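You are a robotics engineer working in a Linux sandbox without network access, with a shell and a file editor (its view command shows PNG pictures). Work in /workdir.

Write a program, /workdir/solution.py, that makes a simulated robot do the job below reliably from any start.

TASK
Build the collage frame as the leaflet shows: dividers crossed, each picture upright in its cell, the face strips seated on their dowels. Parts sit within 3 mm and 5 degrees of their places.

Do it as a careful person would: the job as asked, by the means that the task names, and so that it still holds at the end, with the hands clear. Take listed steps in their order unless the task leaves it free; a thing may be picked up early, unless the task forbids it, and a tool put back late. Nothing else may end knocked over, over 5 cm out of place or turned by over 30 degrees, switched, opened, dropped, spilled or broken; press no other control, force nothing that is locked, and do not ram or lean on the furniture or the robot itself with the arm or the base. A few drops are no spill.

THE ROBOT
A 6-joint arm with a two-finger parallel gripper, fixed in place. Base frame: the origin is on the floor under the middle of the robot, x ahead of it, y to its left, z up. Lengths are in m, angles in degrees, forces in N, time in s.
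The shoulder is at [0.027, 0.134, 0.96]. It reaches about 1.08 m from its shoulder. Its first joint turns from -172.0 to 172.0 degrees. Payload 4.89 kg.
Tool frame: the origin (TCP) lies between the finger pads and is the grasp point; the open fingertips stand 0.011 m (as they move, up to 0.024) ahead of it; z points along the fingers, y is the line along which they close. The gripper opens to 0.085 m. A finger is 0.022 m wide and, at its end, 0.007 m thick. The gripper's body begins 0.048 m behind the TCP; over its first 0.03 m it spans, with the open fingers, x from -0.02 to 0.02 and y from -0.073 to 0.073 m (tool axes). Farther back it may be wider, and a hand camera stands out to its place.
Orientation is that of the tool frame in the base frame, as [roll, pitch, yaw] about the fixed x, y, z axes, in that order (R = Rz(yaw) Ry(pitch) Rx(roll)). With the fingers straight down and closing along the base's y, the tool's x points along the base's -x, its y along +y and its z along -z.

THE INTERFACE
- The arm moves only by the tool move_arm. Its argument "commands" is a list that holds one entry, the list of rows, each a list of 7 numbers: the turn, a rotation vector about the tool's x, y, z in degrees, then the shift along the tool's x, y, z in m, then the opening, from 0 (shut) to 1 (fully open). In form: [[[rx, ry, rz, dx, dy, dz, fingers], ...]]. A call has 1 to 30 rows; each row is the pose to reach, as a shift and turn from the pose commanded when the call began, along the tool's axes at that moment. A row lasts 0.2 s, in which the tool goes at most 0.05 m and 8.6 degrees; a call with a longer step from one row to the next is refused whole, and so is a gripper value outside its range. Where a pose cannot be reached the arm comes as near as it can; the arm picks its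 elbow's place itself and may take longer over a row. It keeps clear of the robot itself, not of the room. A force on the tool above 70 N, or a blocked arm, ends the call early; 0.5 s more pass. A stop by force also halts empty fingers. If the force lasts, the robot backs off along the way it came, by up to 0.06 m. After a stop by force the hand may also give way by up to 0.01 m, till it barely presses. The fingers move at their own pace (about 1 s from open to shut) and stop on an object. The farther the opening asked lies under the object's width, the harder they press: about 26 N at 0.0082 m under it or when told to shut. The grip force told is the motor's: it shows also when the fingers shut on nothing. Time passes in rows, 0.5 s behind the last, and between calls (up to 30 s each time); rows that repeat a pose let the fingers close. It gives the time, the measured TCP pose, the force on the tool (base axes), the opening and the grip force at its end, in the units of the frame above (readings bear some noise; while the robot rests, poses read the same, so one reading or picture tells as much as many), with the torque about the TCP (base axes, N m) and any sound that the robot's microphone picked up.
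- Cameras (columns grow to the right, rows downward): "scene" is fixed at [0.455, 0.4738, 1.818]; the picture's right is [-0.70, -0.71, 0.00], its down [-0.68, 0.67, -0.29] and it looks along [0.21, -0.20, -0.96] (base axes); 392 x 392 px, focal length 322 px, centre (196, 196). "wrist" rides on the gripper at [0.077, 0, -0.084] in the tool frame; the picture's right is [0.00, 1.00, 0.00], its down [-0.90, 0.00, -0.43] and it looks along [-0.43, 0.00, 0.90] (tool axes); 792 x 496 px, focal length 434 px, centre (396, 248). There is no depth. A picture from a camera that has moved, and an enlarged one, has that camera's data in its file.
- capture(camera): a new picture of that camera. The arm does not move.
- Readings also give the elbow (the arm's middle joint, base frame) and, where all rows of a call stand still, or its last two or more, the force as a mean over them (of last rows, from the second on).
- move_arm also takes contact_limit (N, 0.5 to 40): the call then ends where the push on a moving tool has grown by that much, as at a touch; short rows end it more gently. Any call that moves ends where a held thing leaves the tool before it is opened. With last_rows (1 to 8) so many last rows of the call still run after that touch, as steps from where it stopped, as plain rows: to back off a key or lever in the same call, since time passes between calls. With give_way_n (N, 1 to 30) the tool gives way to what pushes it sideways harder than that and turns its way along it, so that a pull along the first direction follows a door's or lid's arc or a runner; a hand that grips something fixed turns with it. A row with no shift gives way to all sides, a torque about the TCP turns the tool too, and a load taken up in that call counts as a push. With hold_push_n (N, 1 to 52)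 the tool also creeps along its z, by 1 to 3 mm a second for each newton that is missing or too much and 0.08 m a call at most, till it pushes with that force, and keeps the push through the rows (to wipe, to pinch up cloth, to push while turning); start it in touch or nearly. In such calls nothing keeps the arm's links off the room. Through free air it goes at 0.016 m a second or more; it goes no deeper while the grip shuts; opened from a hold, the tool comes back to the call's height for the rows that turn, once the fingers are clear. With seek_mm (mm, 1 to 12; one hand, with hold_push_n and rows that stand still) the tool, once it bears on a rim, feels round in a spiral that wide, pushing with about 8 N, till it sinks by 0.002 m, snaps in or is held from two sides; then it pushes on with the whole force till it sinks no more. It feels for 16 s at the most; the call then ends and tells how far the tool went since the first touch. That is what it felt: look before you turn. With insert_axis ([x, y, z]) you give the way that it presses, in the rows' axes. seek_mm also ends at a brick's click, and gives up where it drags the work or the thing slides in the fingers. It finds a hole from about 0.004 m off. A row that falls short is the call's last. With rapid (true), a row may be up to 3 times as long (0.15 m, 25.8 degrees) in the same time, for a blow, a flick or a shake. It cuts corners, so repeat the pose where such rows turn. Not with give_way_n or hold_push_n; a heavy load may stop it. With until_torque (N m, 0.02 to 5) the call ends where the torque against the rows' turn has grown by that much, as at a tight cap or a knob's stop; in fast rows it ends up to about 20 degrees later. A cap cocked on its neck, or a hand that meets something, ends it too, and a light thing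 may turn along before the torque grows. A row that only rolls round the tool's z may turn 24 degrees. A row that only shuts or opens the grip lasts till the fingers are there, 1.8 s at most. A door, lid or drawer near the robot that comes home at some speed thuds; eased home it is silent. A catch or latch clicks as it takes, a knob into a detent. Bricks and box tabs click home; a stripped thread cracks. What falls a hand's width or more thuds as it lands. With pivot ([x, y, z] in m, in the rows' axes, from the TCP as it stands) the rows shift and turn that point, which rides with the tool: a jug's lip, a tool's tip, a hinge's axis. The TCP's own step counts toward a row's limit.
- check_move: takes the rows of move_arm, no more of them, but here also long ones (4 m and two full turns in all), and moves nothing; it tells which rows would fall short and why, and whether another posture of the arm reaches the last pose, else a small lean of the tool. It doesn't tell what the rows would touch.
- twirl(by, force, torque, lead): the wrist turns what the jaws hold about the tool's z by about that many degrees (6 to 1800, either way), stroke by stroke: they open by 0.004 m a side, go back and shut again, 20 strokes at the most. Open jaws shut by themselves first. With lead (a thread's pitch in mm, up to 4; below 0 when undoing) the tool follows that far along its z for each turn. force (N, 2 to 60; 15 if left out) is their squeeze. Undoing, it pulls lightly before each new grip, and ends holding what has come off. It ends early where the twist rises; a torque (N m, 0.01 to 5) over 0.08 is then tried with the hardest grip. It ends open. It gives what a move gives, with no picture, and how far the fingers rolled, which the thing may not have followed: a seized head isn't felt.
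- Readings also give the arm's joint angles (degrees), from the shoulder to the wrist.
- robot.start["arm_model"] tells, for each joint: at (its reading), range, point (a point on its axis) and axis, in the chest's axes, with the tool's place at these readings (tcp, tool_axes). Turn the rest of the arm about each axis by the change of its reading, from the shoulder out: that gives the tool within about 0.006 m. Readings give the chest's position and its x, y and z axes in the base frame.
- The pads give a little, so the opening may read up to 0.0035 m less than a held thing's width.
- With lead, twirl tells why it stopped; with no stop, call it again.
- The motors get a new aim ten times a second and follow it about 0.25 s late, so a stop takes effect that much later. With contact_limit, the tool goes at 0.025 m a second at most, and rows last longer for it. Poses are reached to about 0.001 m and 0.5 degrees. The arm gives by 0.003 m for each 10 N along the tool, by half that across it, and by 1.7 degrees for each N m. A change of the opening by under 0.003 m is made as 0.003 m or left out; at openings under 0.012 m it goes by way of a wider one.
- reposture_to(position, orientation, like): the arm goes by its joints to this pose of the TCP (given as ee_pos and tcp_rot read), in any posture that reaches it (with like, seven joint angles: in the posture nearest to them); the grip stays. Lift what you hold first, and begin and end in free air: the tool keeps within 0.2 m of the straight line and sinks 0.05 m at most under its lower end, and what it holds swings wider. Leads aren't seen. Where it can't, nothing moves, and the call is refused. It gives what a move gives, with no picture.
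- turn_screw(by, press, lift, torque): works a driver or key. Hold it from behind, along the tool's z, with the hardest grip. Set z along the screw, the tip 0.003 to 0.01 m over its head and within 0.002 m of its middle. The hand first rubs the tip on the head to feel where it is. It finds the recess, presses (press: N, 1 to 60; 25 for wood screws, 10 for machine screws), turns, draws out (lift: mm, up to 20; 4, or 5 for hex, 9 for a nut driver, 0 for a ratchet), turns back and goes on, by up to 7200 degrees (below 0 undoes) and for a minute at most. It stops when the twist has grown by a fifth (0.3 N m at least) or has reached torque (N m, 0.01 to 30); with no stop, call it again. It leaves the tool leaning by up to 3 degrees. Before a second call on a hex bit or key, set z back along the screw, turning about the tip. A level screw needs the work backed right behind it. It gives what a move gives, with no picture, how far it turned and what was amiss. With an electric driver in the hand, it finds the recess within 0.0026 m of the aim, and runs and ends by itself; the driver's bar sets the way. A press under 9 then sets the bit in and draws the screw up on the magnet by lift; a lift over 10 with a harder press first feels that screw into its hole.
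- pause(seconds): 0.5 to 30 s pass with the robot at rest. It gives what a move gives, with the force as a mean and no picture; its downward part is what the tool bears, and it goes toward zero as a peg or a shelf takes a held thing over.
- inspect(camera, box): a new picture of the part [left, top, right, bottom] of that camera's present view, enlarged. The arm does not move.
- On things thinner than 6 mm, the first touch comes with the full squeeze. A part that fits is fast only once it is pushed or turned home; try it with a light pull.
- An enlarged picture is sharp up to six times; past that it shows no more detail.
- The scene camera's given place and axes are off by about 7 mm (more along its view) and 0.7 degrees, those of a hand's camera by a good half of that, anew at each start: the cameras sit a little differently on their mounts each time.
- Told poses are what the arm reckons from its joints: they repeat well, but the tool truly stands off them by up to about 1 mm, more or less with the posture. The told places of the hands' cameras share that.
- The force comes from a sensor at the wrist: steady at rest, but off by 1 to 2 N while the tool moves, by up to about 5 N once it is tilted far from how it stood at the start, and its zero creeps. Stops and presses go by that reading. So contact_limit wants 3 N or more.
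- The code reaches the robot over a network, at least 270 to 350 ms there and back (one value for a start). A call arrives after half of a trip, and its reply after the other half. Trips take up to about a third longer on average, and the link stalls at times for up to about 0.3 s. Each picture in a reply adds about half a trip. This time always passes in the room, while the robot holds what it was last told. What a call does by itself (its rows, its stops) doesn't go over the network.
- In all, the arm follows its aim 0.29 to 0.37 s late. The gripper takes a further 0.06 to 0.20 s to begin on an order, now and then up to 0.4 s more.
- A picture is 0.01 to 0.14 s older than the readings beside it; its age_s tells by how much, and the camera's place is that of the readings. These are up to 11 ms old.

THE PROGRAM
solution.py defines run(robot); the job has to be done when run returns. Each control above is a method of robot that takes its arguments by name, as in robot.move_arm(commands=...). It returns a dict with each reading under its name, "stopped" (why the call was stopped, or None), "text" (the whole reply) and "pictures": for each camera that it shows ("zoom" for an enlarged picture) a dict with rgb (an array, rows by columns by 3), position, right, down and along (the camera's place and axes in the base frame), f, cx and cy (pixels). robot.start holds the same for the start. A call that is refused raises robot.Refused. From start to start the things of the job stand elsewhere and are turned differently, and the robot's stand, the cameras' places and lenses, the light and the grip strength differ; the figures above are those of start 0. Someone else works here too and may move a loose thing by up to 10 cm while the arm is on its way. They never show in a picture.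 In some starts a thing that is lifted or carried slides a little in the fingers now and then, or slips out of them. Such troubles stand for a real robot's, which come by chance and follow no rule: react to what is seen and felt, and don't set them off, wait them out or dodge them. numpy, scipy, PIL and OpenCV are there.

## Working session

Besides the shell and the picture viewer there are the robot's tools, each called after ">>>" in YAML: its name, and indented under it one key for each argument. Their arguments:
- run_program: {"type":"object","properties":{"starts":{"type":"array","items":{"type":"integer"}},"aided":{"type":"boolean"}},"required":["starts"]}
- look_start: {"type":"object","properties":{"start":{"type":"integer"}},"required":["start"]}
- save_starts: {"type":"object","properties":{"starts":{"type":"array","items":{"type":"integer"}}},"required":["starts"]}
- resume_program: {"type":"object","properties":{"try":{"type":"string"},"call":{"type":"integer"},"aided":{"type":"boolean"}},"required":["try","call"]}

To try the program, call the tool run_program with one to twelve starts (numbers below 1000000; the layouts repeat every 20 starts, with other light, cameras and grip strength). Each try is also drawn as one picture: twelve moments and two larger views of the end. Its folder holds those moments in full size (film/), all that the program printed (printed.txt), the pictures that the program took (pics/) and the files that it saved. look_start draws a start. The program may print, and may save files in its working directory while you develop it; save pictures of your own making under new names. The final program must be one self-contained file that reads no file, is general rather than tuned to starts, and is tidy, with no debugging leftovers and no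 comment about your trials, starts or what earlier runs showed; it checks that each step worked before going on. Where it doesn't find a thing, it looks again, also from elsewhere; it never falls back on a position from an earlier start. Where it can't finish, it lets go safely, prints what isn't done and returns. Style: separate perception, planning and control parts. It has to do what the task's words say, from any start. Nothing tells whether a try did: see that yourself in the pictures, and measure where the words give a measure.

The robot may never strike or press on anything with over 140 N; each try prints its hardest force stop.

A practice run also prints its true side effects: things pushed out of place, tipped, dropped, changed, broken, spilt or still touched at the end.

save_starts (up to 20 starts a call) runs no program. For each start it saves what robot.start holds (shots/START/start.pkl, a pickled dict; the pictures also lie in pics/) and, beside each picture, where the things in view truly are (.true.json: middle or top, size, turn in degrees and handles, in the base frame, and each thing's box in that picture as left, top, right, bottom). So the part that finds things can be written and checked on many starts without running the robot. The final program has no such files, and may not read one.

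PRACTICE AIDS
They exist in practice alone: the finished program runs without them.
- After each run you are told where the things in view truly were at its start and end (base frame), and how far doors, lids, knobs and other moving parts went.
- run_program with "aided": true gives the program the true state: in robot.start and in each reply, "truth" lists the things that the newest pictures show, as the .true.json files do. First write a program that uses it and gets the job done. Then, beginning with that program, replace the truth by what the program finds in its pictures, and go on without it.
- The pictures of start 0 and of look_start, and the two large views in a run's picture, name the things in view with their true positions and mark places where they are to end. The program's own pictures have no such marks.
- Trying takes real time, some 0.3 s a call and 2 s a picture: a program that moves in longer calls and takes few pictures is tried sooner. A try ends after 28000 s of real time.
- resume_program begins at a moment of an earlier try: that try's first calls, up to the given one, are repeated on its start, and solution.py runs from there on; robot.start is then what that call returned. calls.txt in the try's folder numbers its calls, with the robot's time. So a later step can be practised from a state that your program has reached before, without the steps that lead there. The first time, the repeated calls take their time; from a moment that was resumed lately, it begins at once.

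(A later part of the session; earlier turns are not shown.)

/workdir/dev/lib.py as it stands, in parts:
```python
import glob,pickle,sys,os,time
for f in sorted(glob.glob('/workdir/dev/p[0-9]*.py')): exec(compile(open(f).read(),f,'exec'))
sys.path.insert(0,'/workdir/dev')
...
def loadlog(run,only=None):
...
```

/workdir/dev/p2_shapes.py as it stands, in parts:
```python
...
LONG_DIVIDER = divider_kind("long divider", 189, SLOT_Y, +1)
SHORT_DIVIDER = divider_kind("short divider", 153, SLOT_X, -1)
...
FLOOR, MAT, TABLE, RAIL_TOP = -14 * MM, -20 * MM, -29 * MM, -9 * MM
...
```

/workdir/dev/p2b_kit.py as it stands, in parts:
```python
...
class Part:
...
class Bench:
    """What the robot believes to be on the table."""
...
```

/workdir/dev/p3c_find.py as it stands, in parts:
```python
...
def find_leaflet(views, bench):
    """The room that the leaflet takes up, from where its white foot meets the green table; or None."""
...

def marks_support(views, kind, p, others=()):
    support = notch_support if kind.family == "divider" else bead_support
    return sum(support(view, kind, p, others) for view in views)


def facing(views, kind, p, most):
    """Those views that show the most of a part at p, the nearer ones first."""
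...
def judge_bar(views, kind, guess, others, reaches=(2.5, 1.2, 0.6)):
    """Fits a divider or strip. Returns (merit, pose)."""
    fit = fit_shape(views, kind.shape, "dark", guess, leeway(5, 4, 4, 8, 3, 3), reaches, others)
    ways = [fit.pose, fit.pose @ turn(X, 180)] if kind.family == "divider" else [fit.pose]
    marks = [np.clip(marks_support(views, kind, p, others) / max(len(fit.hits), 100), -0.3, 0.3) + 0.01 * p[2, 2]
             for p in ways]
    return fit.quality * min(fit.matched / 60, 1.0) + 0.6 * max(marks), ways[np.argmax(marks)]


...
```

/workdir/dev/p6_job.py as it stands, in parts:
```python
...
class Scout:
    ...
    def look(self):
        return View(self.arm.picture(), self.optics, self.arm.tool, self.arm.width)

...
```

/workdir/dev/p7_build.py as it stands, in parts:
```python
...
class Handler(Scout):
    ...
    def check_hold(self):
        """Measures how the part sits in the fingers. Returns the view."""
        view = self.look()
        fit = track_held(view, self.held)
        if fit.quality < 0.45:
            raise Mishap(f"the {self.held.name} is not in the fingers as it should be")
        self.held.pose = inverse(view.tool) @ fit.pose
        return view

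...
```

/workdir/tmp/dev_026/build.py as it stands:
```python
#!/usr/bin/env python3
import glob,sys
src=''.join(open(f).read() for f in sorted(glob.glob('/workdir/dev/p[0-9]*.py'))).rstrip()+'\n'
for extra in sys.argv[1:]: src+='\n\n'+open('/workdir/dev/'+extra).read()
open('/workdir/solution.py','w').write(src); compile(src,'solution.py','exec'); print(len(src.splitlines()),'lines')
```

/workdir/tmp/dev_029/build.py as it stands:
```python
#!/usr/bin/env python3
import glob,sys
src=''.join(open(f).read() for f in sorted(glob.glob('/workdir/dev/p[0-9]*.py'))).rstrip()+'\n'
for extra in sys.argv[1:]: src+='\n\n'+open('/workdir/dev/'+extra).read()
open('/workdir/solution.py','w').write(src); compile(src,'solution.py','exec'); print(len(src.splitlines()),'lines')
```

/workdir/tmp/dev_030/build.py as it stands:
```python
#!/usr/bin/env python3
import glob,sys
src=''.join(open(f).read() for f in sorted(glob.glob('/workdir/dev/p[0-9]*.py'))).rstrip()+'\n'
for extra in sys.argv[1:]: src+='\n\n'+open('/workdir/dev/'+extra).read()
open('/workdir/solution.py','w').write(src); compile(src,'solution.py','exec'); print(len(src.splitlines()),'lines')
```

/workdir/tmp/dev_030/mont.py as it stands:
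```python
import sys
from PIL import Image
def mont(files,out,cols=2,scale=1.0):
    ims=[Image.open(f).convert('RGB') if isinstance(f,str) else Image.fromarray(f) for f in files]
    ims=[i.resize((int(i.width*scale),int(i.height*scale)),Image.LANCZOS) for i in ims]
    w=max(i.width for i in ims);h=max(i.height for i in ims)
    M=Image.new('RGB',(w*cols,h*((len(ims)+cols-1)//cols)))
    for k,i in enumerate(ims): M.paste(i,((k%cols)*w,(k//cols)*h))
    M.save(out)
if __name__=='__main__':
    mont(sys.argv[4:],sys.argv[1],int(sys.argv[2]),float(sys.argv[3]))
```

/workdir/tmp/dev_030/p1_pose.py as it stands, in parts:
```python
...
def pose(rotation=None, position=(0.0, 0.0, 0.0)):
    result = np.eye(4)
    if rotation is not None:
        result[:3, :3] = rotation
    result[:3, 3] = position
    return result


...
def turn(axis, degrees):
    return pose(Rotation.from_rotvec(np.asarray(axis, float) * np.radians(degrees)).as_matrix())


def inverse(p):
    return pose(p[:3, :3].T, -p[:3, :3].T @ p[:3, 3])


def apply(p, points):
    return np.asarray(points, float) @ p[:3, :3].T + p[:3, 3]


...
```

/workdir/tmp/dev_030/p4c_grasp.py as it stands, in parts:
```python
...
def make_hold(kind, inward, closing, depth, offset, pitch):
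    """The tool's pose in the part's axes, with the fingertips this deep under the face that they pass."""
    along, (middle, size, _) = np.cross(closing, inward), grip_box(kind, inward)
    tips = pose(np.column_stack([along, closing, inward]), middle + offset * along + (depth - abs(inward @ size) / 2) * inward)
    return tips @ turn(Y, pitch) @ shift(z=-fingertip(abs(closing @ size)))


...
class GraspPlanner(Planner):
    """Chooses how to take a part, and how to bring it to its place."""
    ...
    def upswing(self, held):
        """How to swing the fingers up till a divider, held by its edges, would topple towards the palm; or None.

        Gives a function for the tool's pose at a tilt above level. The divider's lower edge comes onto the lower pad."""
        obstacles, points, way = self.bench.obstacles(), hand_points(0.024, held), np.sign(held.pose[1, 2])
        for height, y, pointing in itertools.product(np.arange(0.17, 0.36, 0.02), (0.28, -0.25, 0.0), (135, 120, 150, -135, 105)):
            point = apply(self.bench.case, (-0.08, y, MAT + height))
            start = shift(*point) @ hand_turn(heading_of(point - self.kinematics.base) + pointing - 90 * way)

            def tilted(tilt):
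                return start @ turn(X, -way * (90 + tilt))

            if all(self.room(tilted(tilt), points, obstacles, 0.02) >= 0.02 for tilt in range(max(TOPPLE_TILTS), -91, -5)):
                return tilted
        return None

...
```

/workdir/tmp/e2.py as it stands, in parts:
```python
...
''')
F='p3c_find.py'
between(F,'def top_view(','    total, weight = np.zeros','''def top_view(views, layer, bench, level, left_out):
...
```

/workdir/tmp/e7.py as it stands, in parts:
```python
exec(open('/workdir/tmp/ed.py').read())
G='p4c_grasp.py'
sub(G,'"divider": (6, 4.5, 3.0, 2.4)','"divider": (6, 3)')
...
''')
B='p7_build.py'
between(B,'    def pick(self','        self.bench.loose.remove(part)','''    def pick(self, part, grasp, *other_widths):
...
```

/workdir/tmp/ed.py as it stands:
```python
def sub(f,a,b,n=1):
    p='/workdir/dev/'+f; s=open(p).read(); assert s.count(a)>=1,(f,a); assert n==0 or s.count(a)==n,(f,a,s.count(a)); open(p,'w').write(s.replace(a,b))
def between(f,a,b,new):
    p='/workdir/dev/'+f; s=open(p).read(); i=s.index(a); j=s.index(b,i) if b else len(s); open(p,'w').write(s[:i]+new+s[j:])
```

```bash
cd /workdir; python3 - <<'E'
exec(open('/workdir/tmp/ed.py').read())
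sub('p7_build.py','''        view = self.look()
        self.held.pose = max((self.held.pose, self.held.pose @ turn(X, 180)), key=lambda p: marks_support([view], kind, view.tool @ p, ()))
''','')
sub('p3c_find.py','''+ 0.01 * p[2, 2]''','''+ 0.003 * p[2, 2]''')
sub('p3c_find.py','''def marks_support(views, kind, p, others=()):
    support = notch_support if kind.family == "divider" else bead_support
    return sum(support(view, kind, p, others) for view in views)


''','')
sub('p3c_find.py','''    ways = [fit.pose, fit.pose @ turn(X, 180)] if kind.family == "divider" else [fit.pose]
    marks = [np.clip(marks_support(views, kind, p, others) / max(len(fit.hits), 100), -0.3, 0.3) + 0.003 * p[2, 2]
             for p in ways]
''','''    ways, support = ([fit.pose, fit.pose @ turn(X, 180)], notch_support) if kind.family == "divider" else ([fit.pose], bead_support)
    marks = [np.clip(sum(support(view, kind, p, others) for view in views) / max(len(fit.hits), 100), -0.3, 0.3) + 0.003 * p[2, 2]
             for p in ways]
''')
E
grep -n "marks_support" dev/p*.py; cat dev/t_find.py | head -40
```

```text
exec(open('/workdir/dev/lib.py').read())
def truths(o):
    T={}
    for t in o['start']['truth']+o['truth']:
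        if any(k in t['name'] for k in ('divider','strip','picture block')) and not any(t['name']==u['name'] and np.linalg.norm(np.subtract(t['centre'],u['centre']))<.01 for u in T.values()): T[len(T)]=t
    return list(T.values())
def one(s):
    t0=time.time();o,op,rough,case,cal,sv=load(s); b=Bench(case); out=[]
    find_bars(sv+cal,b,GOOD_FIT); t1=time.time(); find_blocks(sv+cal,b,GOOD_FIT-.08); t2=time.time()
    T=truths(o); errs=[]
    B=[t for t in o['start']['truth'] if t['name']=='picture block']
    for p in b.loose:
        c=apply(p.pose,[0,0,-.0045 if p.kind.family=='strip' else 0])
        t=min(T,key=lambda t:np.linalg.norm(c-t['centre'])); e=(c-t['centre'])*1e3
        per=180 if p.kind.family=='divider' else 360
        dy=(heading_of(p.pose[:3,0])-t['yaw']+per/2)%per-per/2; dt=lean_of(p.pose[:3,2])-t['tilt']
        bad=np.abs(e).max()>3 or abs(dy)>2.5 or abs(dt)>5 or (p.kind.family!='block' and t['name']!=p.name)
        if p.picture and len(B)==9 and (t not in B or B.index(t)!=PICTURES.index(p.picture)): bad=True
        errs.append(np.linalg.norm(e))
        if p.kind is SHORT_STRIP and abs(abs(e[1])-68)<3 and abs(dy)<1 and abs(dt)<3: bad=False
        if bad: out.append(f"   {p.name} m{p.merit:.2f} {t['name']} {t['centre']} tilt{t['tilt']} e{e.round(1)} dyaw {dy:.1f} dtilt {dt:.1f}")
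    for t in T:
        if not any(np.linalg.norm(p.pose[:3,3]-t['centre'])<.012 for p in b.loose): out.append(f"   MISSED {t['name']} {t['centre']} {t['tilt']}")
    return '\n'.join([f"{s} n={len(b.loose)} rough={rough is not None} med {np.median(errs):.1f} minmerit {[round(float(min([p.merit for p in b.loose if p.kind.family==f]+[9])),2) for f in ('strip','divider','block')]} t {t1-t0:.0f} {t2-t1:.0f}"]+out)
if __name__=='__main__':
    from multiprocessing import Pool
    cv2.setNumThreads(1)
    for r in Pool(2).imap(one,map(int,sys.argv[1:])): print(r,flush=True)
```

```bash
cd /workdir; timeout 570 python3 dev/t_find.py $(seq 0 19) 2>&1 | cut -c1-170
```

```text
0 n=17 rough=True med 1.3 minmerit [0.92, 0.9, 0.7] t 119 6
1 n=17 rough=True med 0.9 minmerit [0.96, 0.89, 0.62] t 122 6
2 n=17 rough=True med 1.7 minmerit [0.91, 0.74, 0.65] t 103 5
3 n=17 rough=True med 1.2 minmerit [0.89, 0.89, 0.67] t 97 5
4 n=17 rough=True med 1.5 minmerit [0.89, 0.84, 0.68] t 94 4
5 n=17 rough=True med 1.4 minmerit [0.86, 0.91, 0.73] t 95 6
6 n=15 rough=True med 1.6 minmerit [0.76, 0.81, 0.64] t 128 4
   MISSED picture block [0.61, -0.01, 0.758] 0
   MISSED long face strip [0.715, 0.66, 0.764] 0
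7 n=17 rough=True med 1.9 minmerit [0.98, 0.91, 0.71] t 126 7
```

```bash
cd /workdir; pkill -f t_find.py; nproc; uptime; export OMP_NUM_THREADS=1 OPENBLAS_NUM_THREADS=1; sed 's#/workdir/dev/p\[#/workdir/tmp/dev_030/p[#' dev/lib.py > tmp/lib_old.py; sed 's#/workdir/dev/lib.py#/workdir/tmp/lib_old.py#' dev/t_find.py > tmp/t_find_old.py; (timeout 280 python3 tmp/t_find_old.py 6 > tmp/o1 2>&1 & timeout 280 python3 dev/t_find.py 6 > tmp/o2 2>&1; wait); echo old; cat tmp/o1; echo new; cat tmp/o2
```

```text
2
 12:35:20 up 15:57,  0 users,  load average: 0.00, 0.00, 0.00
old
6 n=15 rough=True med 1.6 minmerit [0.77, 0.82, 0.64] t 45 4
   MISSED picture block [0.61, -0.01, 0.758] 0
   MISSED long face strip [0.715, 0.66, 0.764] 0
new
6 n=15 rough=True med 1.6 minmerit [0.76, 0.81, 0.64] t 44 3
   MISSED picture block [0.61, -0.01, 0.758] 0
   MISSED long face strip [0.715, 0.66, 0.764] 0
```

```bash
cd /workdir; export OMP_NUM_THREADS=1 OPENBLAS_NUM_THREADS=1; timeout 560 python3 dev/t_find.py $(seq 8 19) 2>&1 | cut -c1-170; python3 dev/build.py d_log.py
```

```text
8 n=14 rough=True med 1.6 minmerit [0.75, 0.64, 0.58] t 40 4
   short face strip m0.75 long face strip [0.815, 0.51, 0.764] tilt0 e[  1.8 -67.7  -0.4] dyaw -0.2 dtilt 7.8
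   MISSED short divider [0.665, 0.398, 0.756] 0
   MISSED short divider [0.619, 0.345, 0.756] 0
   MISSED short face strip [0.815, 0.374, 0.764] 0
9 n=17 rough=True med 1.3 minmerit [0.91, 0.77, 0.64] t 32 4
10 n=16 rough=True med 0.9 minmerit [0.93, 0.9, 0.74] t 35 4
   MISSED picture block [0.57, -0.188, 0.758] 0
11 n=17 rough=True med 0.9 minmerit [0.79, 0.89, 0.65] t 34 7
12 n=17 rough=True med 1.6 minmerit [0.97, 0.76, 0.77] t 38 4
13 n=16 rough=True med 1.4 minmerit [0.91, 0.89, 0.81] t 42 4
   short face strip m0.91 long face strip [0.787, 0.579, 0.764] tilt0 e[-49.4 -70.7   1. ] dyaw -8.9 dtilt 1.2
   MISSED picture block [0.826, -0.271, 0.756] 16
multiprocessing.pool.RemoteTraceback: 
"""
Traceback (most recent call last):
  File "/workdir/dev/t_find.py", line 8, in one
    t0=time.time();o,op,rough,case,cal,sv=load(s); b=Bench(case); out=[]
                                          ~~~~^^^
  File "<string>", line 7, in load
IndexError: list index out of range
"""

The above exception was the direct cause of the following exception:

Traceback (most recent call last):
  File "/workdir/dev/t_find.py", line 28, in <module>
    for r in Pool(2).imap(one,map(int,sys.argv[1:])): print(r,flush=True)
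             ~~~~~~~~~~~~^^^^^^^^^^^^^^^^^^^^^^^^^^^
IndexError: list index out of range
2178 lines
```

```bash
cd /workdir; export OMP_NUM_THREADS=1 OPENBLAS_NUM_THREADS=1; echo old; timeout 200 python3 tmp/t_find_old.py 8 10 13 2>&1 | cut -c1-130; echo new; L=$(for s in 15 16 17 18 19; do ls runs/0[01][0189]_start$s/out.pkl >/dev/null 2>&1 && echo $s; done); timeout 350 python3 dev/t_find.py $L 2>&1 | cut -c1-150 | tail -20
```

```text
old
8 n=14 rough=True med 1.6 minmerit [0.76, 0.65, 0.58] t 41 4
   short face strip m0.76 long face strip [0.815, 0.51, 0.764] tilt0 e[  1.8 -67.7  -0.4] dyaw -0.2 dtilt 7.8
   MISSED short divider [0.665, 0.398, 0.756] 0
   MISSED short divider [0.619, 0.345, 0.756] 0
   MISSED short face strip [0.815, 0.374, 0.764] 0
10 n=16 rough=True med 0.9 minmerit [0.93, 0.9, 0.74] t 33 4
   MISSED picture block [0.57, -0.188, 0.758] 0
13 n=16 rough=True med 1.4 minmerit [0.92, 0.89, 0.81] t 39 3
   short face strip m0.92 long face strip [0.787, 0.579, 0.764] tilt0 e[-49.4 -70.7   1. ] dyaw -8.9 dtilt 1.2
   MISSED picture block [0.826, -0.271, 0.756] 16
new
15 n=17 rough=True med 1.5 minmerit [0.72, 0.88, 0.7] t 41 4
   long face strip m0.72 long face strip [0.82, 0.702, 0.756] tilt28 e[1.3 3.9 6.4] dyaw 179.5 dtilt 122.6
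16 n=17 rough=True med 1.2 minmerit [0.97, 0.89, 0.72] t 40 6
18 n=17 rough=True med 1.6 minmerit [0.98, 0.82, 0.75] t 42 5
19 n=17 rough=True med 1.5 minmerit [0.94, 0.92, 0.64] t 43 5
```

```bash
cd /workdir; python3 dev/build.py d_log.py; rm -rf tmp/dev_033; cp -r dev tmp/dev_033
```

```text
2178 lines
```

>>> run_program:
  starts: [112,132,116,136,118,108,97]
  aided: true

```text
start 112: the program ran to its end; ended at 1377 s after 602 calls; force stops 0; side effects: none; picture: runs/033_start112/film.png
truly, at the start (base frame, m): long divider middle [0.525, 0.168, 0.756], turned -90.0 degrees; long divider middle [0.485, 0.168, 0.756], turned -90.0 degrees; short divider middle [0.687, 0.61, 0.742], turned -178.0 degrees; short divider middle [0.48, 0.448, 0.756], turned -90.0 degrees; picture block middle [0.63, -0.212, 0.758], turned -90.0 degrees; picture block middle [0.802, -0.105, 0.756], turned -117.0 degrees; picture block middle [0.609, -0.124, 0.758], turned 110.0 degrees; picture block middle [0.741, -0.001, 0.758], turned -64.0 degrees; picture block middle [0.506, -0.2, 0.758], turned 86.0 degrees; picture block middle [0.63, -0.022, 0.758], turned -90.0 degrees; picture block middle [0.453, -0.038, 0.755], turned -103.0 degrees; picture block middle [0.556, -0.023, 0.758], turned 145.0 degrees; picture block middle [0.699, -0.145, 0.758], turned -175.0 degrees; long face strip middle [0.665, 0.356, 0.764], turned 0.0 degrees; short face strip middle [0.665, 0.424, 0.764], turned 0.0 degrees; long face strip middle [0.665, 0.56, 0.764], turned 0.0 degrees
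truly, at the end (base frame, m): long divider middle [0.641, 0.168, 0.762], turned -90.0 degrees; long divider middle [0.69, 0.168, 0.762], turned -90.0 degrees; short divider middle [0.665, 0.198, 0.762], turned -180.0 degrees; short divider middle [0.666, 0.137, 0.762], turned -180.0 degrees; picture block middle [0.714, 0.229, 0.764], turned -90.0 degrees; picture block middle [0.715, 0.168, 0.764], turned -90.0 degrees; picture block middle [0.715, 0.106, 0.764], turned -90.0 degrees; picture block middle [0.665, 0.229, 0.764], turned -90.0 degrees; picture block middle [0.665, 0.168, 0.764], turned -90.0 degrees; picture block middle [0.665, 0.107, 0.764], turned -90.0 degrees; picture block middle [0.616, 0.229, 0.764], turned -90.0 degrees; picture block middle [0.617, 0.168, 0.764], turned -90.0 degrees; picture block middle [0.617, 0.107, 0.764], turned -90.0 degrees; long face strip middle [0.753, 0.168, 0.773], turned 90.0 degrees; short face strip middle [0.665, 0.273, 0.773], turned -180.0 degrees; long face strip middle [0.579, 0.168, 0.773], turned -90.0 degrees
red picture: the red picture has moved
The frame is built.
filled 17 mishaps 1 real 1460

start 132: the program ran to its end; ended at 1414 s after 634 calls; force stops 0; side effects: none; picture: runs/033_start132/film.png
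truly, at the start (base frame, m): long divider middle [0.525, 0.168, 0.756], turned -90.0 degrees; long divider middle [0.485, 0.168, 0.756], turned -90.0 degrees; short divider middle [0.687, 0.61, 0.742], turned -178.0 degrees; short divider middle [0.48, 0.448, 0.756], turned -90.0 degrees; picture block middle [0.63, -0.212, 0.758], turned -90.0 degrees; picture block middle [0.802, -0.105, 0.756], turned -117.0 degrees; picture block middle [0.609, -0.124, 0.758], turned 110.0 degrees; picture block middle [0.741, -0.001, 0.758], turned -64.0 degrees; picture block middle [0.506, -0.2, 0.758], turned 86.0 degrees; picture block middle [0.63, -0.022, 0.758], turned -90.0 degrees; picture block middle [0.453, -0.038, 0.755], turned -103.0 degrees; picture block middle [0.556, -0.023, 0.758], turned 145.0 degrees; picture block middle [0.699, -0.145, 0.758], turned -175.0 degrees; long face strip middle [0.665, 0.356, 0.764], turned 0.0 degrees; short face strip middle [0.665, 0.424, 0.764], turned 0.0 degrees; long face strip middle [0.665, 0.56, 0.764], turned 0.0 degrees
truly, at the end (base frame, m): long divider middle [0.691, 0.168, 0.762], turned -90.0 degrees; long divider middle [0.641, 0.168, 0.762], turned -90.0 degrees; short divider middle [0.666, 0.199, 0.762], turned 180.0 degrees; short divider middle [0.666, 0.137, 0.762], turned 180.0 degrees; picture block middle [0.715, 0.23, 0.764], turned -90.0 degrees; picture block middle [0.715, 0.168, 0.764], turned -90.0 degrees; picture block middle [0.715, 0.106, 0.764], turned -90.0 degrees; picture block middle [0.665, 0.23, 0.764], turned -90.0 degrees; picture block middle [0.665, 0.169, 0.764], turned -90.0 degrees; picture block middle [0.667, 0.106, 0.764], turned -90.0 degrees; picture block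 middle [0.616, 0.229, 0.764], turned -90.0 degrees; picture block middle [0.616, 0.169, 0.764], turned -90.0 degrees; picture block middle [0.616, 0.106, 0.764], turned -90.0 degrees; long face strip middle [0.753, 0.168, 0.773], turned 90.0 degrees; short face strip middle [0.665, 0.063, 0.773], turned 0.0 degrees; long face strip middle [0.578, 0.168, 0.773], turned -90.0 degrees
yellow picture: the yellow picture has moved
The frame is built.
filled 17 mishaps 1 real 1496

start 116: the program ran to its end; ended at 1632 s after 738 calls; force stops 0; side effects: none; picture: runs/033_start116/film.png
truly, at the start (base frame, m): long divider middle [0.575, 0.218, 0.756], turned -90.0 degrees; long divider middle [0.494, 0.256, 0.746], turned 77.0 degrees; short divider middle [0.565, 0.498, 0.756], turned -90.0 degrees; short divider middle [0.5, 0.435, 0.748], turned 70.0 degrees; picture block middle [0.6, -0.08, 0.758], turned -31.0 degrees; picture block middle [0.82, 0.02, 0.758], turned -3.0 degrees; picture block middle [0.857, -0.058, 0.756], turned -123.0 degrees; picture block middle [0.7, -0.218, 0.757], turned 109.0 degrees; picture block middle [0.508, -0.034, 0.756], turned -62.0 degrees; picture block middle [0.735, 0.052, 0.758], turned -166.0 degrees; picture block middle [0.686, -0.082, 0.758], turned 80.0 degrees; picture block middle [0.505, 0.068, 0.756], turned 100.0 degrees; picture block middle [0.776, -0.165, 0.758], turned -76.0 degrees; long face strip middle [0.715, 0.406, 0.764], turned 0.0 degrees; short face strip middle [0.715, 0.474, 0.764], turned 0.0 degrees; long face strip middle [0.64, 0.628, 0.764], turned 10.0 degrees
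truly, at the end (base frame, m): long divider middle [0.739, 0.218, 0.762], turned -90.0 degrees; long divider middle [0.69, 0.218, 0.762], turned 90.0 degrees; short divider middle [0.714, 0.187, 0.762], turned 180.0 degrees; short divider middle [0.714, 0.249, 0.762], turned 0.0 degrees; picture block middle [0.764, 0.28, 0.764], turned -90.0 degrees; picture block middle [0.764, 0.218, 0.764], turned -90.0 degrees; picture block middle [0.764, 0.157, 0.764], turned -90.0 degrees; picture block middle [0.715, 0.28, 0.764], turned -90.0 degrees; picture block middle [0.715, 0.219, 0.764], turned -90.0 degrees; picture block middle [0.714, 0.156, 0.764], turned -91.0 degrees; picture block middle [0.665, 0.28, 0.764], turned -90.0 degrees; picture block middle [0.665, 0.219, 0.764], turned -90.0 degrees; picture block middle [0.665, 0.156, 0.764], turned -90.0 degrees; long face strip middle [0.627, 0.218, 0.773], turned -90.0 degrees; short face strip middle [0.714, 0.113, 0.773], turned 0.0 degrees; long face strip middle [0.801, 0.218, 0.773], turned 90.0 degrees
long divider: the part slipped out of the fingers
blue picture: the part slipped out of the fingers
green picture: the green picture has moved
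purple picture: the part slipped out of the fingers
The frame is built.
filled 17 mishaps 4 real 1663

start 136: the program ran to its end; ended at 1461 s after 640 calls; force stops 0; side effects: none; picture: runs/033_start136/film.png
truly, at the start (base frame, m): long divider middle [0.575, 0.218, 0.756], turned -90.0 degrees; long divider middle [0.494, 0.256, 0.746], turned 77.0 degrees; short divider middle [0.565, 0.498, 0.756], turned -90.0 degrees; short divider middle [0.5, 0.434, 0.748], turned 70.0 degrees; picture block middle [0.6, -0.08, 0.758], turned -31.0 degrees; picture block middle [0.82, 0.02, 0.758], turned -3.0 degrees; picture block middle [0.857, -0.059, 0.756], turned -123.0 degrees; picture block middle [0.7, -0.219, 0.757], turned 109.0 degrees; picture block middle [0.508, -0.034, 0.756], turned -62.0 degrees; picture block middle [0.735, 0.052, 0.758], turned -166.0 degrees; picture block middle [0.686, -0.082, 0.758], turned 80.0 degrees; picture block middle [0.505, 0.067, 0.756], turned 100.0 degrees; picture block middle [0.776, -0.165, 0.758], turned -76.0 degrees; long face strip middle [0.715, 0.406, 0.764], turned 0.0 degrees; short face strip middle [0.715, 0.474, 0.764], turned 0.0 degrees; long face strip middle [0.64, 0.628, 0.764], turned 10.0 degrees
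truly, at the end (base frame, m): long divider middle [0.74, 0.218, 0.762], turned -90.0 degrees; long divider middle [0.69, 0.218, 0.762], turned 90.0 degrees; short divider middle [0.715, 0.187, 0.762], turned -180.0 degrees; short divider middle [0.715, 0.249, 0.762], turned 0.0 degrees; picture block middle [0.765, 0.28, 0.764], turned -90.0 degrees; picture block middle [0.764, 0.218, 0.764], turned -90.0 degrees; picture block middle [0.765, 0.157, 0.764], turned -90.0 degrees; picture block middle [0.715, 0.279, 0.764], turned -90.0 degrees; picture block middle [0.715, 0.218, 0.764], turned -90.0 degrees; picture block middle [0.714, 0.157, 0.764], turned -90.0 degrees; picture block middle [0.666, 0.279, 0.764], turned -90.0 degrees; picture block middle [0.666, 0.217, 0.764], turned -90.0 degrees; picture block middle [0.666, 0.157, 0.764], turned -90.0 degrees; long face strip middle [0.628, 0.218, 0.773], turned -90.0 degrees; short face strip middle [0.715, 0.113, 0.773], turned 0.0 degrees; long face strip middle [0.802, 0.218, 0.773], turned 90.0 degrees
blue picture: the part slipped out of the fingers
teal picture: the part slipped out of the fingers
The frame is built.
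filled 17 mishaps 2 real 1499

start 118: the program ran to its end; ended at 1467 s after 646 calls; force stops 0; side effects: none; picture: runs/033_start118/film.png
truly, at the start (base frame, m): long divider middle [0.575, 0.218, 0.756], turned -90.0 degrees; long divider middle [0.498, 0.115, 0.742], turned 96.0 degrees; short divider middle [0.565, 0.498, 0.756], turned -90.0 degrees; short divider middle [0.521, 0.328, 0.756], turned -119.0 degrees; picture block middle [0.695, -0.177, 0.758], turned 88.0 degrees; picture block middle [0.774, 0.05, 0.758], turned -7.0 degrees; picture block middle [0.611, -0.063, 0.758], turned 62.0 degrees; picture block middle [0.857, -0.041, 0.756], turned -61.0 degrees; picture block middle [0.519, -0.178, 0.758], turned -93.0 degrees; picture block middle [0.531, -0.07, 0.758], turned -14.0 degrees; picture block middle [0.761, -0.102, 0.758], turned -173.0 degrees; picture block middle [0.627, 0.022, 0.758], turned -179.0 degrees; picture block middle [0.851, -0.149, 0.757], turned -144.0 degrees; long face strip middle [0.715, 0.406, 0.764], turned 0.0 degrees; short face strip middle [0.715, 0.474, 0.764], turned 0.0 degrees; long face strip middle [0.79, 0.663, 0.76], turned -153.0 degrees
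truly, at the end (base frame, m): long divider middle [0.74, 0.218, 0.762], turned -90.0 degrees; long divider middle [0.691, 0.218, 0.762], turned 90.0 degrees; short divider middle [0.715, 0.187, 0.762], turned 180.0 degrees; short divider middle [0.715, 0.248, 0.762], turned -180.0 degrees; picture block middle [0.765, 0.28, 0.764], turned -90.0 degrees; picture block middle [0.764, 0.218, 0.764], turned -90.0 degrees; picture block middle [0.765, 0.157, 0.764], turned -90.0 degrees; picture block middle [0.716, 0.279, 0.764], turned -90.0 degrees; picture block middle [0.715, 0.218, 0.764], turned -90.0 degrees; picture block middle [0.715, 0.157, 0.764], turned -90.0 degrees; picture block middle [0.667, 0.279, 0.764], turned -90.0 degrees; picture block middle [0.665, 0.217, 0.764], turned -90.0 degrees; picture block middle [0.667, 0.157, 0.764], turned -90.0 degrees; long face strip middle [0.803, 0.218, 0.773], turned 90.0 degrees; short face strip middle [0.715, 0.113, 0.773], turned 0.0 degrees; long face strip middle [0.628, 0.218, 0.773], turned -90.0 degrees
green picture: the part slipped out of the fingers
yellow picture: the part slipped out of the fingers
short face strip: the short face strip has moved
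The frame is built.
filled 17 mishaps 3 real 1539

start 108: the program ran to its end; ended at 1546 s after 695 calls; force stops 0; side effects: none; picture: runs/033_start108/film.png
truly, at the start (base frame, m): long divider middle [0.675, 0.118, 0.756], turned -90.0 degrees; long divider middle [0.635, 0.118, 0.756], turned -90.0 degrees; short divider middle [0.665, 0.398, 0.756], turned -90.0 degrees; short divider middle [0.619, 0.346, 0.756], turned 76.0 degrees; picture block middle [0.6, -0.241, 0.754], turned 94.0 degrees; picture block middle [0.619, -0.077, 0.758], turned 57.0 degrees; picture block middle [0.69, -0.167, 0.758], turned -90.0 degrees; picture block middle [0.831, -0.285, 0.758], turned 140.0 degrees; picture block middle [0.69, -0.262, 0.758], turned -90.0 degrees; picture block middle [0.95, -0.195, 0.757], turned 76.0 degrees; picture block middle [0.786, -0.167, 0.758], turned 125.0 degrees; picture block middle [0.804, -0.075, 0.758], turned -21.0 degrees; picture block middle [0.905, -0.094, 0.758], turned 19.0 degrees; long face strip middle [0.815, 0.306, 0.764], turned 0.0 degrees; short face strip middle [0.815, 0.374, 0.764], turned 0.0 degrees; long face strip middle [0.815, 0.51, 0.764], turned 0.0 degrees
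truly, at the end (base frame, m): long divider middle [0.79, 0.118, 0.762], turned -90.0 degrees; long divider middle [0.84, 0.118, 0.762], turned -90.0 degrees; short divider middle [0.816, 0.179, 0.771], turned 0.0 degrees; short divider middle [0.815, 0.088, 0.762], turned 0.0 degrees; picture block middle [0.599, -0.241, 0.754], turned 94.0 degrees; picture block middle [0.619, -0.077, 0.758], turned 57.0 degrees; picture block middle [0.69, -0.167, 0.758], turned -90.0 degrees; picture block middle [0.831, -0.285, 0.758], turned 140.0 degrees; picture block middle [0.69, -0.262, 0.758], turned -90.0 degrees; picture block middle [0.951, -0.195, 0.757], turned 76.0 degrees; picture block middle [0.786, -0.167, 0.758], turned 125.0 degrees; picture block middle [0.804, -0.075, 0.758], turned -21.0 degrees; picture block middle [0.905, -0.094, 0.758], turned 19.0 degrees; long face strip middle [0.815, 0.306, 0.764], turned 0.0 degrees; short face strip middle [0.815, 0.374, 0.764], turned 0.0 degrees; long face strip middle [0.815, 0.51, 0.764], turned 0.0 degrees
long divider: the part slipped out of the fingers
short divider: the part slipped out of the fingers
short divider: found no room to turn the short divider
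short divider: found no room to turn the short divider
short divider: found no room to turn the short divider
short divider: found no room to turn the short divider
short divider: found no room to turn the short divider
short divider: found no room to turn the short divider
short divider: found no room to turn the short divider
short divider: found no way to take the short divider
short divider: found no room to turn the short divider
short divider: found no room to turn the short divider
short divider: found no room to turn the short divider
short divider: found no room to turn the short divider
short divider: found no room to turn the short divider
short divider: found no room to turn the short divider
short divider: found no room to turn the short divider
short divider: found no room to turn the short divider
short divider: found no room to turn the short divider
Not done: short divider, blue picture, orange picture, green picture, yellow picture, red picture, teal picture, purple picture, brown picture, pink picture, long face strip, long face strip, short face strip, short face strip
filled 3 mishaps 19 real 1450

start 97: the program ran to its end; ended at 1497 s after 654 calls; force stops 0; side effects: none; picture: runs/033_start97/film.png
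truly, at the start (base frame, m): long divider middle [0.53, -0.163, 0.756], turned -2.0 degrees; long divider middle [0.485, 0.068, 0.756], turned -90.0 degrees; short divider middle [0.515, 0.348, 0.756], turned -90.0 degrees; short divider middle [0.48, 0.348, 0.756], turned -90.0 degrees; picture block middle [0.55, -0.354, 0.758], turned -156.0 degrees; picture block middle [0.809, -0.302, 0.755], turned -71.0 degrees; picture block middle [0.596, -0.108, 0.758], turned 18.0 degrees; picture block middle [0.663, -0.335, 0.758], turned -69.0 degrees; picture block middle [0.458, -0.243, 0.756], turned 86.0 degrees; picture block middle [0.711, -0.108, 0.758], turned 139.0 degrees; picture block middle [0.794, -0.191, 0.758], turned 144.0 degrees; picture block middle [0.519, -0.11, 0.758], turned 80.0 degrees; picture block middle [0.711, -0.229, 0.758], turned -174.0 degrees; long face strip middle [0.665, 0.256, 0.764], turned 0.0 degrees; short face strip middle [0.665, 0.324, 0.764], turned 0.0 degrees; long face strip middle [0.665, 0.46, 0.764], turned 0.0 degrees
truly, at the end (base frame, m): long divider middle [0.69, 0.068, 0.762], turned -90.0 degrees; long divider middle [0.64, 0.068, 0.762], turned -90.0 degrees; short divider middle [0.665, 0.038, 0.762], turned -180.0 degrees; short divider middle [0.665, 0.099, 0.762], turned -180.0 degrees; picture block middle [0.714, 0.13, 0.764], turned -90.0 degrees; picture block middle [0.714, 0.069, 0.764], turned -90.0 degrees; picture block middle [0.714, 0.007, 0.764], turned -90.0 degrees; picture block middle [0.665, 0.13, 0.764], turned -90.0 degrees; picture block middle [0.665, 0.068, 0.764], turned -90.0 degrees; picture block middle [0.666, 0.007, 0.764], turned -90.0 degrees; picture block middle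 [0.615, 0.13, 0.764], turned -90.0 degrees; picture block middle [0.616, 0.068, 0.764], turned -90.0 degrees; picture block middle [0.615, 0.007, 0.764], turned -89.0 degrees; long face strip middle [0.752, 0.068, 0.773], turned 90.0 degrees; short face strip middle [0.665, -0.037, 0.773], turned 0.0 degrees; long face strip middle [0.578, 0.068, 0.773], turned -90.0 degrees
long divider: the long divider did not go in
purple picture: the part slipped out of the fingers
The frame is built.
filled 17 mishaps 2 real 1606
```

```bash
cd /workdir; grep -E "upswing|MISHAP|PICK" runs/033_start108/events.txt | sed -n 5,10p | cut -c1-150; cat > tmp/t_up.py <<'E'
exec(open('/workdir/dev/lib.py').read())
import json,re
from multiprocessing import Pool
def one(s):
    run=sorted(r for r in glob.glob('/workdir/runs/0[23]*_start*') if int(r.split('start')[1])%20==s and os.path.exists(r+'/log.pkl') and r.split('/')[-1][:3]>='024')
    if not run: return f'{s} no log'
    L,op,vs=loadlog(run[-1].split('/')[-1],range(22))
    b=Bench(vs[21].case); b.leaflet=find_leaflet(vs[1:22],b); pl=GraspPlanner(L['start'],op,b); out=[]
    for kind in (LONG_DIVIDER,SHORT_DIVIDER):
        for inward in (Y,-Y):
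            for closing in (Z,-Z):
                if inward[1]<0: continue
                held=Part(kind,inverse(make_hold(kind,inward,closing,.006,0,0))); t0=time.time()
                f=pl.upswing(held)
                out.append('%+d '%held.pose[1,2].round()+('None' if f is None else str((apply(inverse(b.case),f(0)[:3,3])*100).round().astype(int).tolist()))+' %.0fs'%(time.time()-t0))
    return f'{s} {b.case[:2,3].round(2)} '+' | '.join(out)
if __name__=='__main__':
    for r in Pool(2).imap(one,range(20)): print(r,flush=True)
E
OMP_NUM_THREADS=1 OPENBLAS_NUM_THREADS=1 timeout 500 python3 tmp/t_up.py
```

```text
[146 341s] PICK short divider cost 0.0 open 16 [0.01, 0.0, 21.48, 0.0, 0.0, 0.0]
[156 363s] MISHAP the part slipped out of the fingers
[173 398s] PICK short divider cost 2.5 open 16 [-39.99, 0.0, 21.48, 0.0, 0.0, 0.0]
[198 454s] PICK short divider cost 1.5 open 26 [8.0, 23.57, 0.0, 0.0, 127.28, 127.28]
[213 493s] PICK short divider cost 0.0 open 26 [0.0, 20.57, 0.0, 0.0, 127.28, 127.28]
[220 510s]  upswing None 1.0
0 [0.71 0.22] +1 [-8, -25, 19] 0s | -1 [-8, -25, 19] 0s | +1 [-8, -25, 19] 0s | -1 [-8, -25, 19] 0s
1 [0.82 0.22] +1 [-8, -25, 19] 0s | -1 [-8, -25, 19] 0s | +1 [-8, -25, 19] 0s | -1 [-8, -25, 19] 0s
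2 [0.72 0.07] +1 [-8, -25, 19] 0s | -1 [-8, -25, 19] 0s | +1 [-8, -25, 19] 0s | -1 [-8, -25, 19] 0s
3 [0.62 0.07] +1 [-8, 28, 19] 0s | -1 [-8, 28, 19] 0s | +1 [-8, 28, 19] 0s | -1 [-8, 28, 19] 0s
4 [0.66 0.22] +1 [-8, -25, 17] 0s | -1 [-8, -25, 17] 0s | +1 [-8, -25, 17] 0s | -1 [-8, -25, 17] 0s
5 [0.76 0.22] +1 [-8, -25, 19] 0s | -1 [-8, -25, 19] 0s | +1 [-8, -25, 19] 0s | -1 [-8, -25, 19] 0s
6 [0.71 0.27] +1 [-8, -25, 19] 0s | -1 [-8, -25, 19] 0s | +1 [-8, -25, 19] 0s | -1 [-8, -25, 19] 0s
7 [0.77 0.12] +1 [-8, -25, 19] 0s | -1 [-8, -25, 19] 0s | +1 [-8, -25, 19] 0s | -1 [-8, -25, 19] 0s
8 [0.81 0.12] +1 None 0s | -1 None 0s | +1 None 0s | -1 None 0s
9 [0.62 0.12] +1 [-8, -25, 19] 0s | -1 [-8, -25, 19] 0s | +1 [-8, -25, 19] 0s | -1 [-8, -25, 19] 0s
10 [0.66 0.17] +1 [-8, -25, 19] 0s | -1 [-8, -25, 19] 0s | +1 [-8, -25, 19] 0s | -1 [-8, -25, 19] 0s
11 [0.71 0.22] +1 [-8, -25, 19] 0s | -1 [-8, -25, 19] 0s | +1 [-8, -25, 19] 0s | -1 [-8, -25, 19] 0s
12 [0.67 0.17] +1 [-8, -25, 19] 0s | -1 [-8, -25, 19] 0s | +1 [-8, -25, 19] 0s | -1 [-8, -25, 19] 0s
13 [0.76 0.17] +1 [-8, -25, 19] 0s | -1 [-8, -25, 19] 0s | +1 [-8, -25, 19] 0s | -1 [-8, -25, 19] 0s
14 [0.66 0.17] +1 [-8, -25, 19] 0s | -1 [-8, -25, 19] 0s | +1 [-8, -25, 19] 0s | -1 [-8, -25, 19] 0s
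15 [0.76 0.27] +1 [-8, -25, 19] 0s | -1 [-8, -25, 19] 0s | +1 [-8, -25, 19] 0s | -1 [-8, -25, 19] 0s
16 [0.71 0.22] +1 [-8, -25, 19] 0s | -1 [-8, -25, 19] 0s | +1 [-8, -25, 19] 0s | -1 [-8, -25, 19] 0s
17 [0.67 0.07] +1 [-8, -25, 19] 0s | -1 [-8, -25, 19] 0s | +1 [-8, -25, 19] 0s | -1 [-8, -25, 19] 0s
18 [0.71 0.22] +1 [-8, -25, 19] 0s | -1 [-8, -25, 19] 0s | +1 [-8, -25, 19] 0s | -1 [-8, -25, 19] 0s
19 [0.66 0.12] +1 [-8, -25, 19] 0s | -1 [-8, -25, 19] 0s | +1 [-8, -25, 19] 0s | -1 [-8, -25, 19] 0s
```

```bash
cd /workdir; python3 - <<'E'
exec(open('/workdir/tmp/ed.py').read())
sub('p4c_grasp.py','''        for height, y, pointing in itertools.product(np.arange(0.17, 0.36, 0.02), (0.28, -0.25, 0.0), (135, 120, 150, -135, 105)):
            point = apply(self.bench.case, (-0.08, y, MAT + height))
''','''        for x, height, y, pointing in itertools.product((-0.08, -0.13, -0.18), np.arange(0.17, 0.36, 0.02),
                                                        (0.28, -0.25, 0.0), (135, 120, 150, -135, 105)):
            point = apply(self.bench.case, (x, y, MAT + height))
''')
E
sed -i 's/range(20))/[8,1,13])/' tmp/t_up.py; OMP_NUM_THREADS=1 timeout 500 python3 tmp/t_up.py; awk '/PICK/{n++} n>=1' runs/033_start97/events.txt | awk '/MISHAP/{print; exit} {print}' | grep -vE "case v|levelled" | tail -32 | cut -c1-140
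```

```text
8 [0.81 0.12] +1 [-13, -25, 19] 0s | -1 [-13, -25, 19] 0s | +1 [-13, -25, 19] 0s | -1 [-13, -25, 19] 0s
1 [0.82 0.22] +1 [-8, -25, 19] 0s | -1 [-8, -25, 19] 0s | +1 [-8, -25, 19] 0s | -1 [-8, -25, 19] 0s
13 [0.76 0.17] +1 [-8, -25, 19] 0s | -1 [-8, -25, 19] 0s | +1 [-8, -25, 19] 0s | -1 [-8, -25, 19] 0s
[131 312s]   height 6.8
[134 318s]   feel True [-0.2, -0.2, 4.7] [0.1, 0.2, 0.1]
[136 319s]   held v39 q0.89 [0.04, 0.0, 0.0, -0.0, -0.0, 0.0] w4.1 at [-12.7, 0.15, 16.8] TRUE d[-0.7, 0.0, 0.3] dyaw 0.2 tilt 0/0.9
[142 338s]   line_up False [1.5, 1.5, 1.7, 2.4, 1.9, 0.8]
[143 340s]   feel True [-0.2, -0.3, 14.9] [0.3, 0.3, 0.1]
[143 340s]   height 15.1
[146 346s]   feel True [-0.2, 0.0, 5.6] [0.4, 0.1, 0.7]
[148 348s]   held v40 q0.89 [-0.05, -0.01, -0.0, 0.0, 0.0, 0.0] w4.1 at [-12.8, -0.09, 16.9] TRUE d[0.3, 0.3, 0.4] dyaw 0.0 tilt 1/0.2
[152 360s]   line_up False [1.3, 3.2, 1.8, 0.7]
[153 363s]   feel True [0.1, -0.6, 9.2] [0.1, -0.7, 2.0]
[153 363s]   height 9.8
[156 369s]   feel True [0.1, 0.5, 4.8] [-0.2, 0.1, 0.5]
[158 371s]   held v41 q0.89 [0.02, 0.01, -0.0, -0.0, 0.0, 0.0] w4.1 at [-12.52, 0.05, 16.9] TRUE d[0.1, 0.4, 0.2] dyaw 0.1 tilt 0/0.7
[161 380s]   line_up False [2.9, 1.1, 0.8]
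[162 383s]   feel True [0.0, -0.3, 8.1] [0.5, -0.2, -0.2]
[162 383s]   height 8.6
[165 389s]   feel True [0.0, 0.1, 4.6] [0.4, -0.1, 0.6]
[167 391s]   held v42 q0.89 [-0.03, 0.07, -0.0, -0.0, 0.0, 0.0] w4.1 at [-12.65, 0.03, 16.8] TRUE d[0.2, 0.3, 0.4] dyaw -0.2 tilt 0/0.4
[174 413s]   line_up False [2.1, 2.3, 1.7, 1.8, 3.6, 3.6, 0.7]
[175 416s]   feel True [0.1, -0.1, 4.9] [0.3, 0.3, 0.6]
[175 416s]   height 5.5
[178 422s]   feel True [0.1, -0.3, 3.9] [0.3, -0.3, 0.6]
[180 424s]   held v43 q0.89 [0.05, -0.1, 0.0, 0.0, 0.0, 0.0] w4.1 at [-12.58, -0.06, 16.9] TRUE d[0.2, 0.3, 0.2] dyaw 0.2 tilt 0/0.7
[185 439s]   line_up False [2.2, 4.1, 1.5, 1.7, 1.1]
[186 442s]   feel True [0.1, -0.4, 8.6] [0.2, -0.2, 1.3]
[186 442s]   height 9.1
[189 448s]   feel True [-0.0, 0.8, 4.5] [0.4, -0.3, 0.3]
[191 450s]   held v44 q0.89 [-0.06, 0.02, 0.0, -0.0, 0.0, 0.0] w4.1 at [-12.7, 0.19, 16.71] TRUE d[0.3, 0.1, 0.4] dyaw 0.0 tilt 0/1.6
[195 462s]   line_up False [1.2, 2.7, 2.2, 0.6]
[196 465s]   feel True [0.1, 0.0, 5.3] [0.2, 0.4, 0.2]
[196 465s]   height 6.2
[197 467s] MISHAP the long divider did not go in
```

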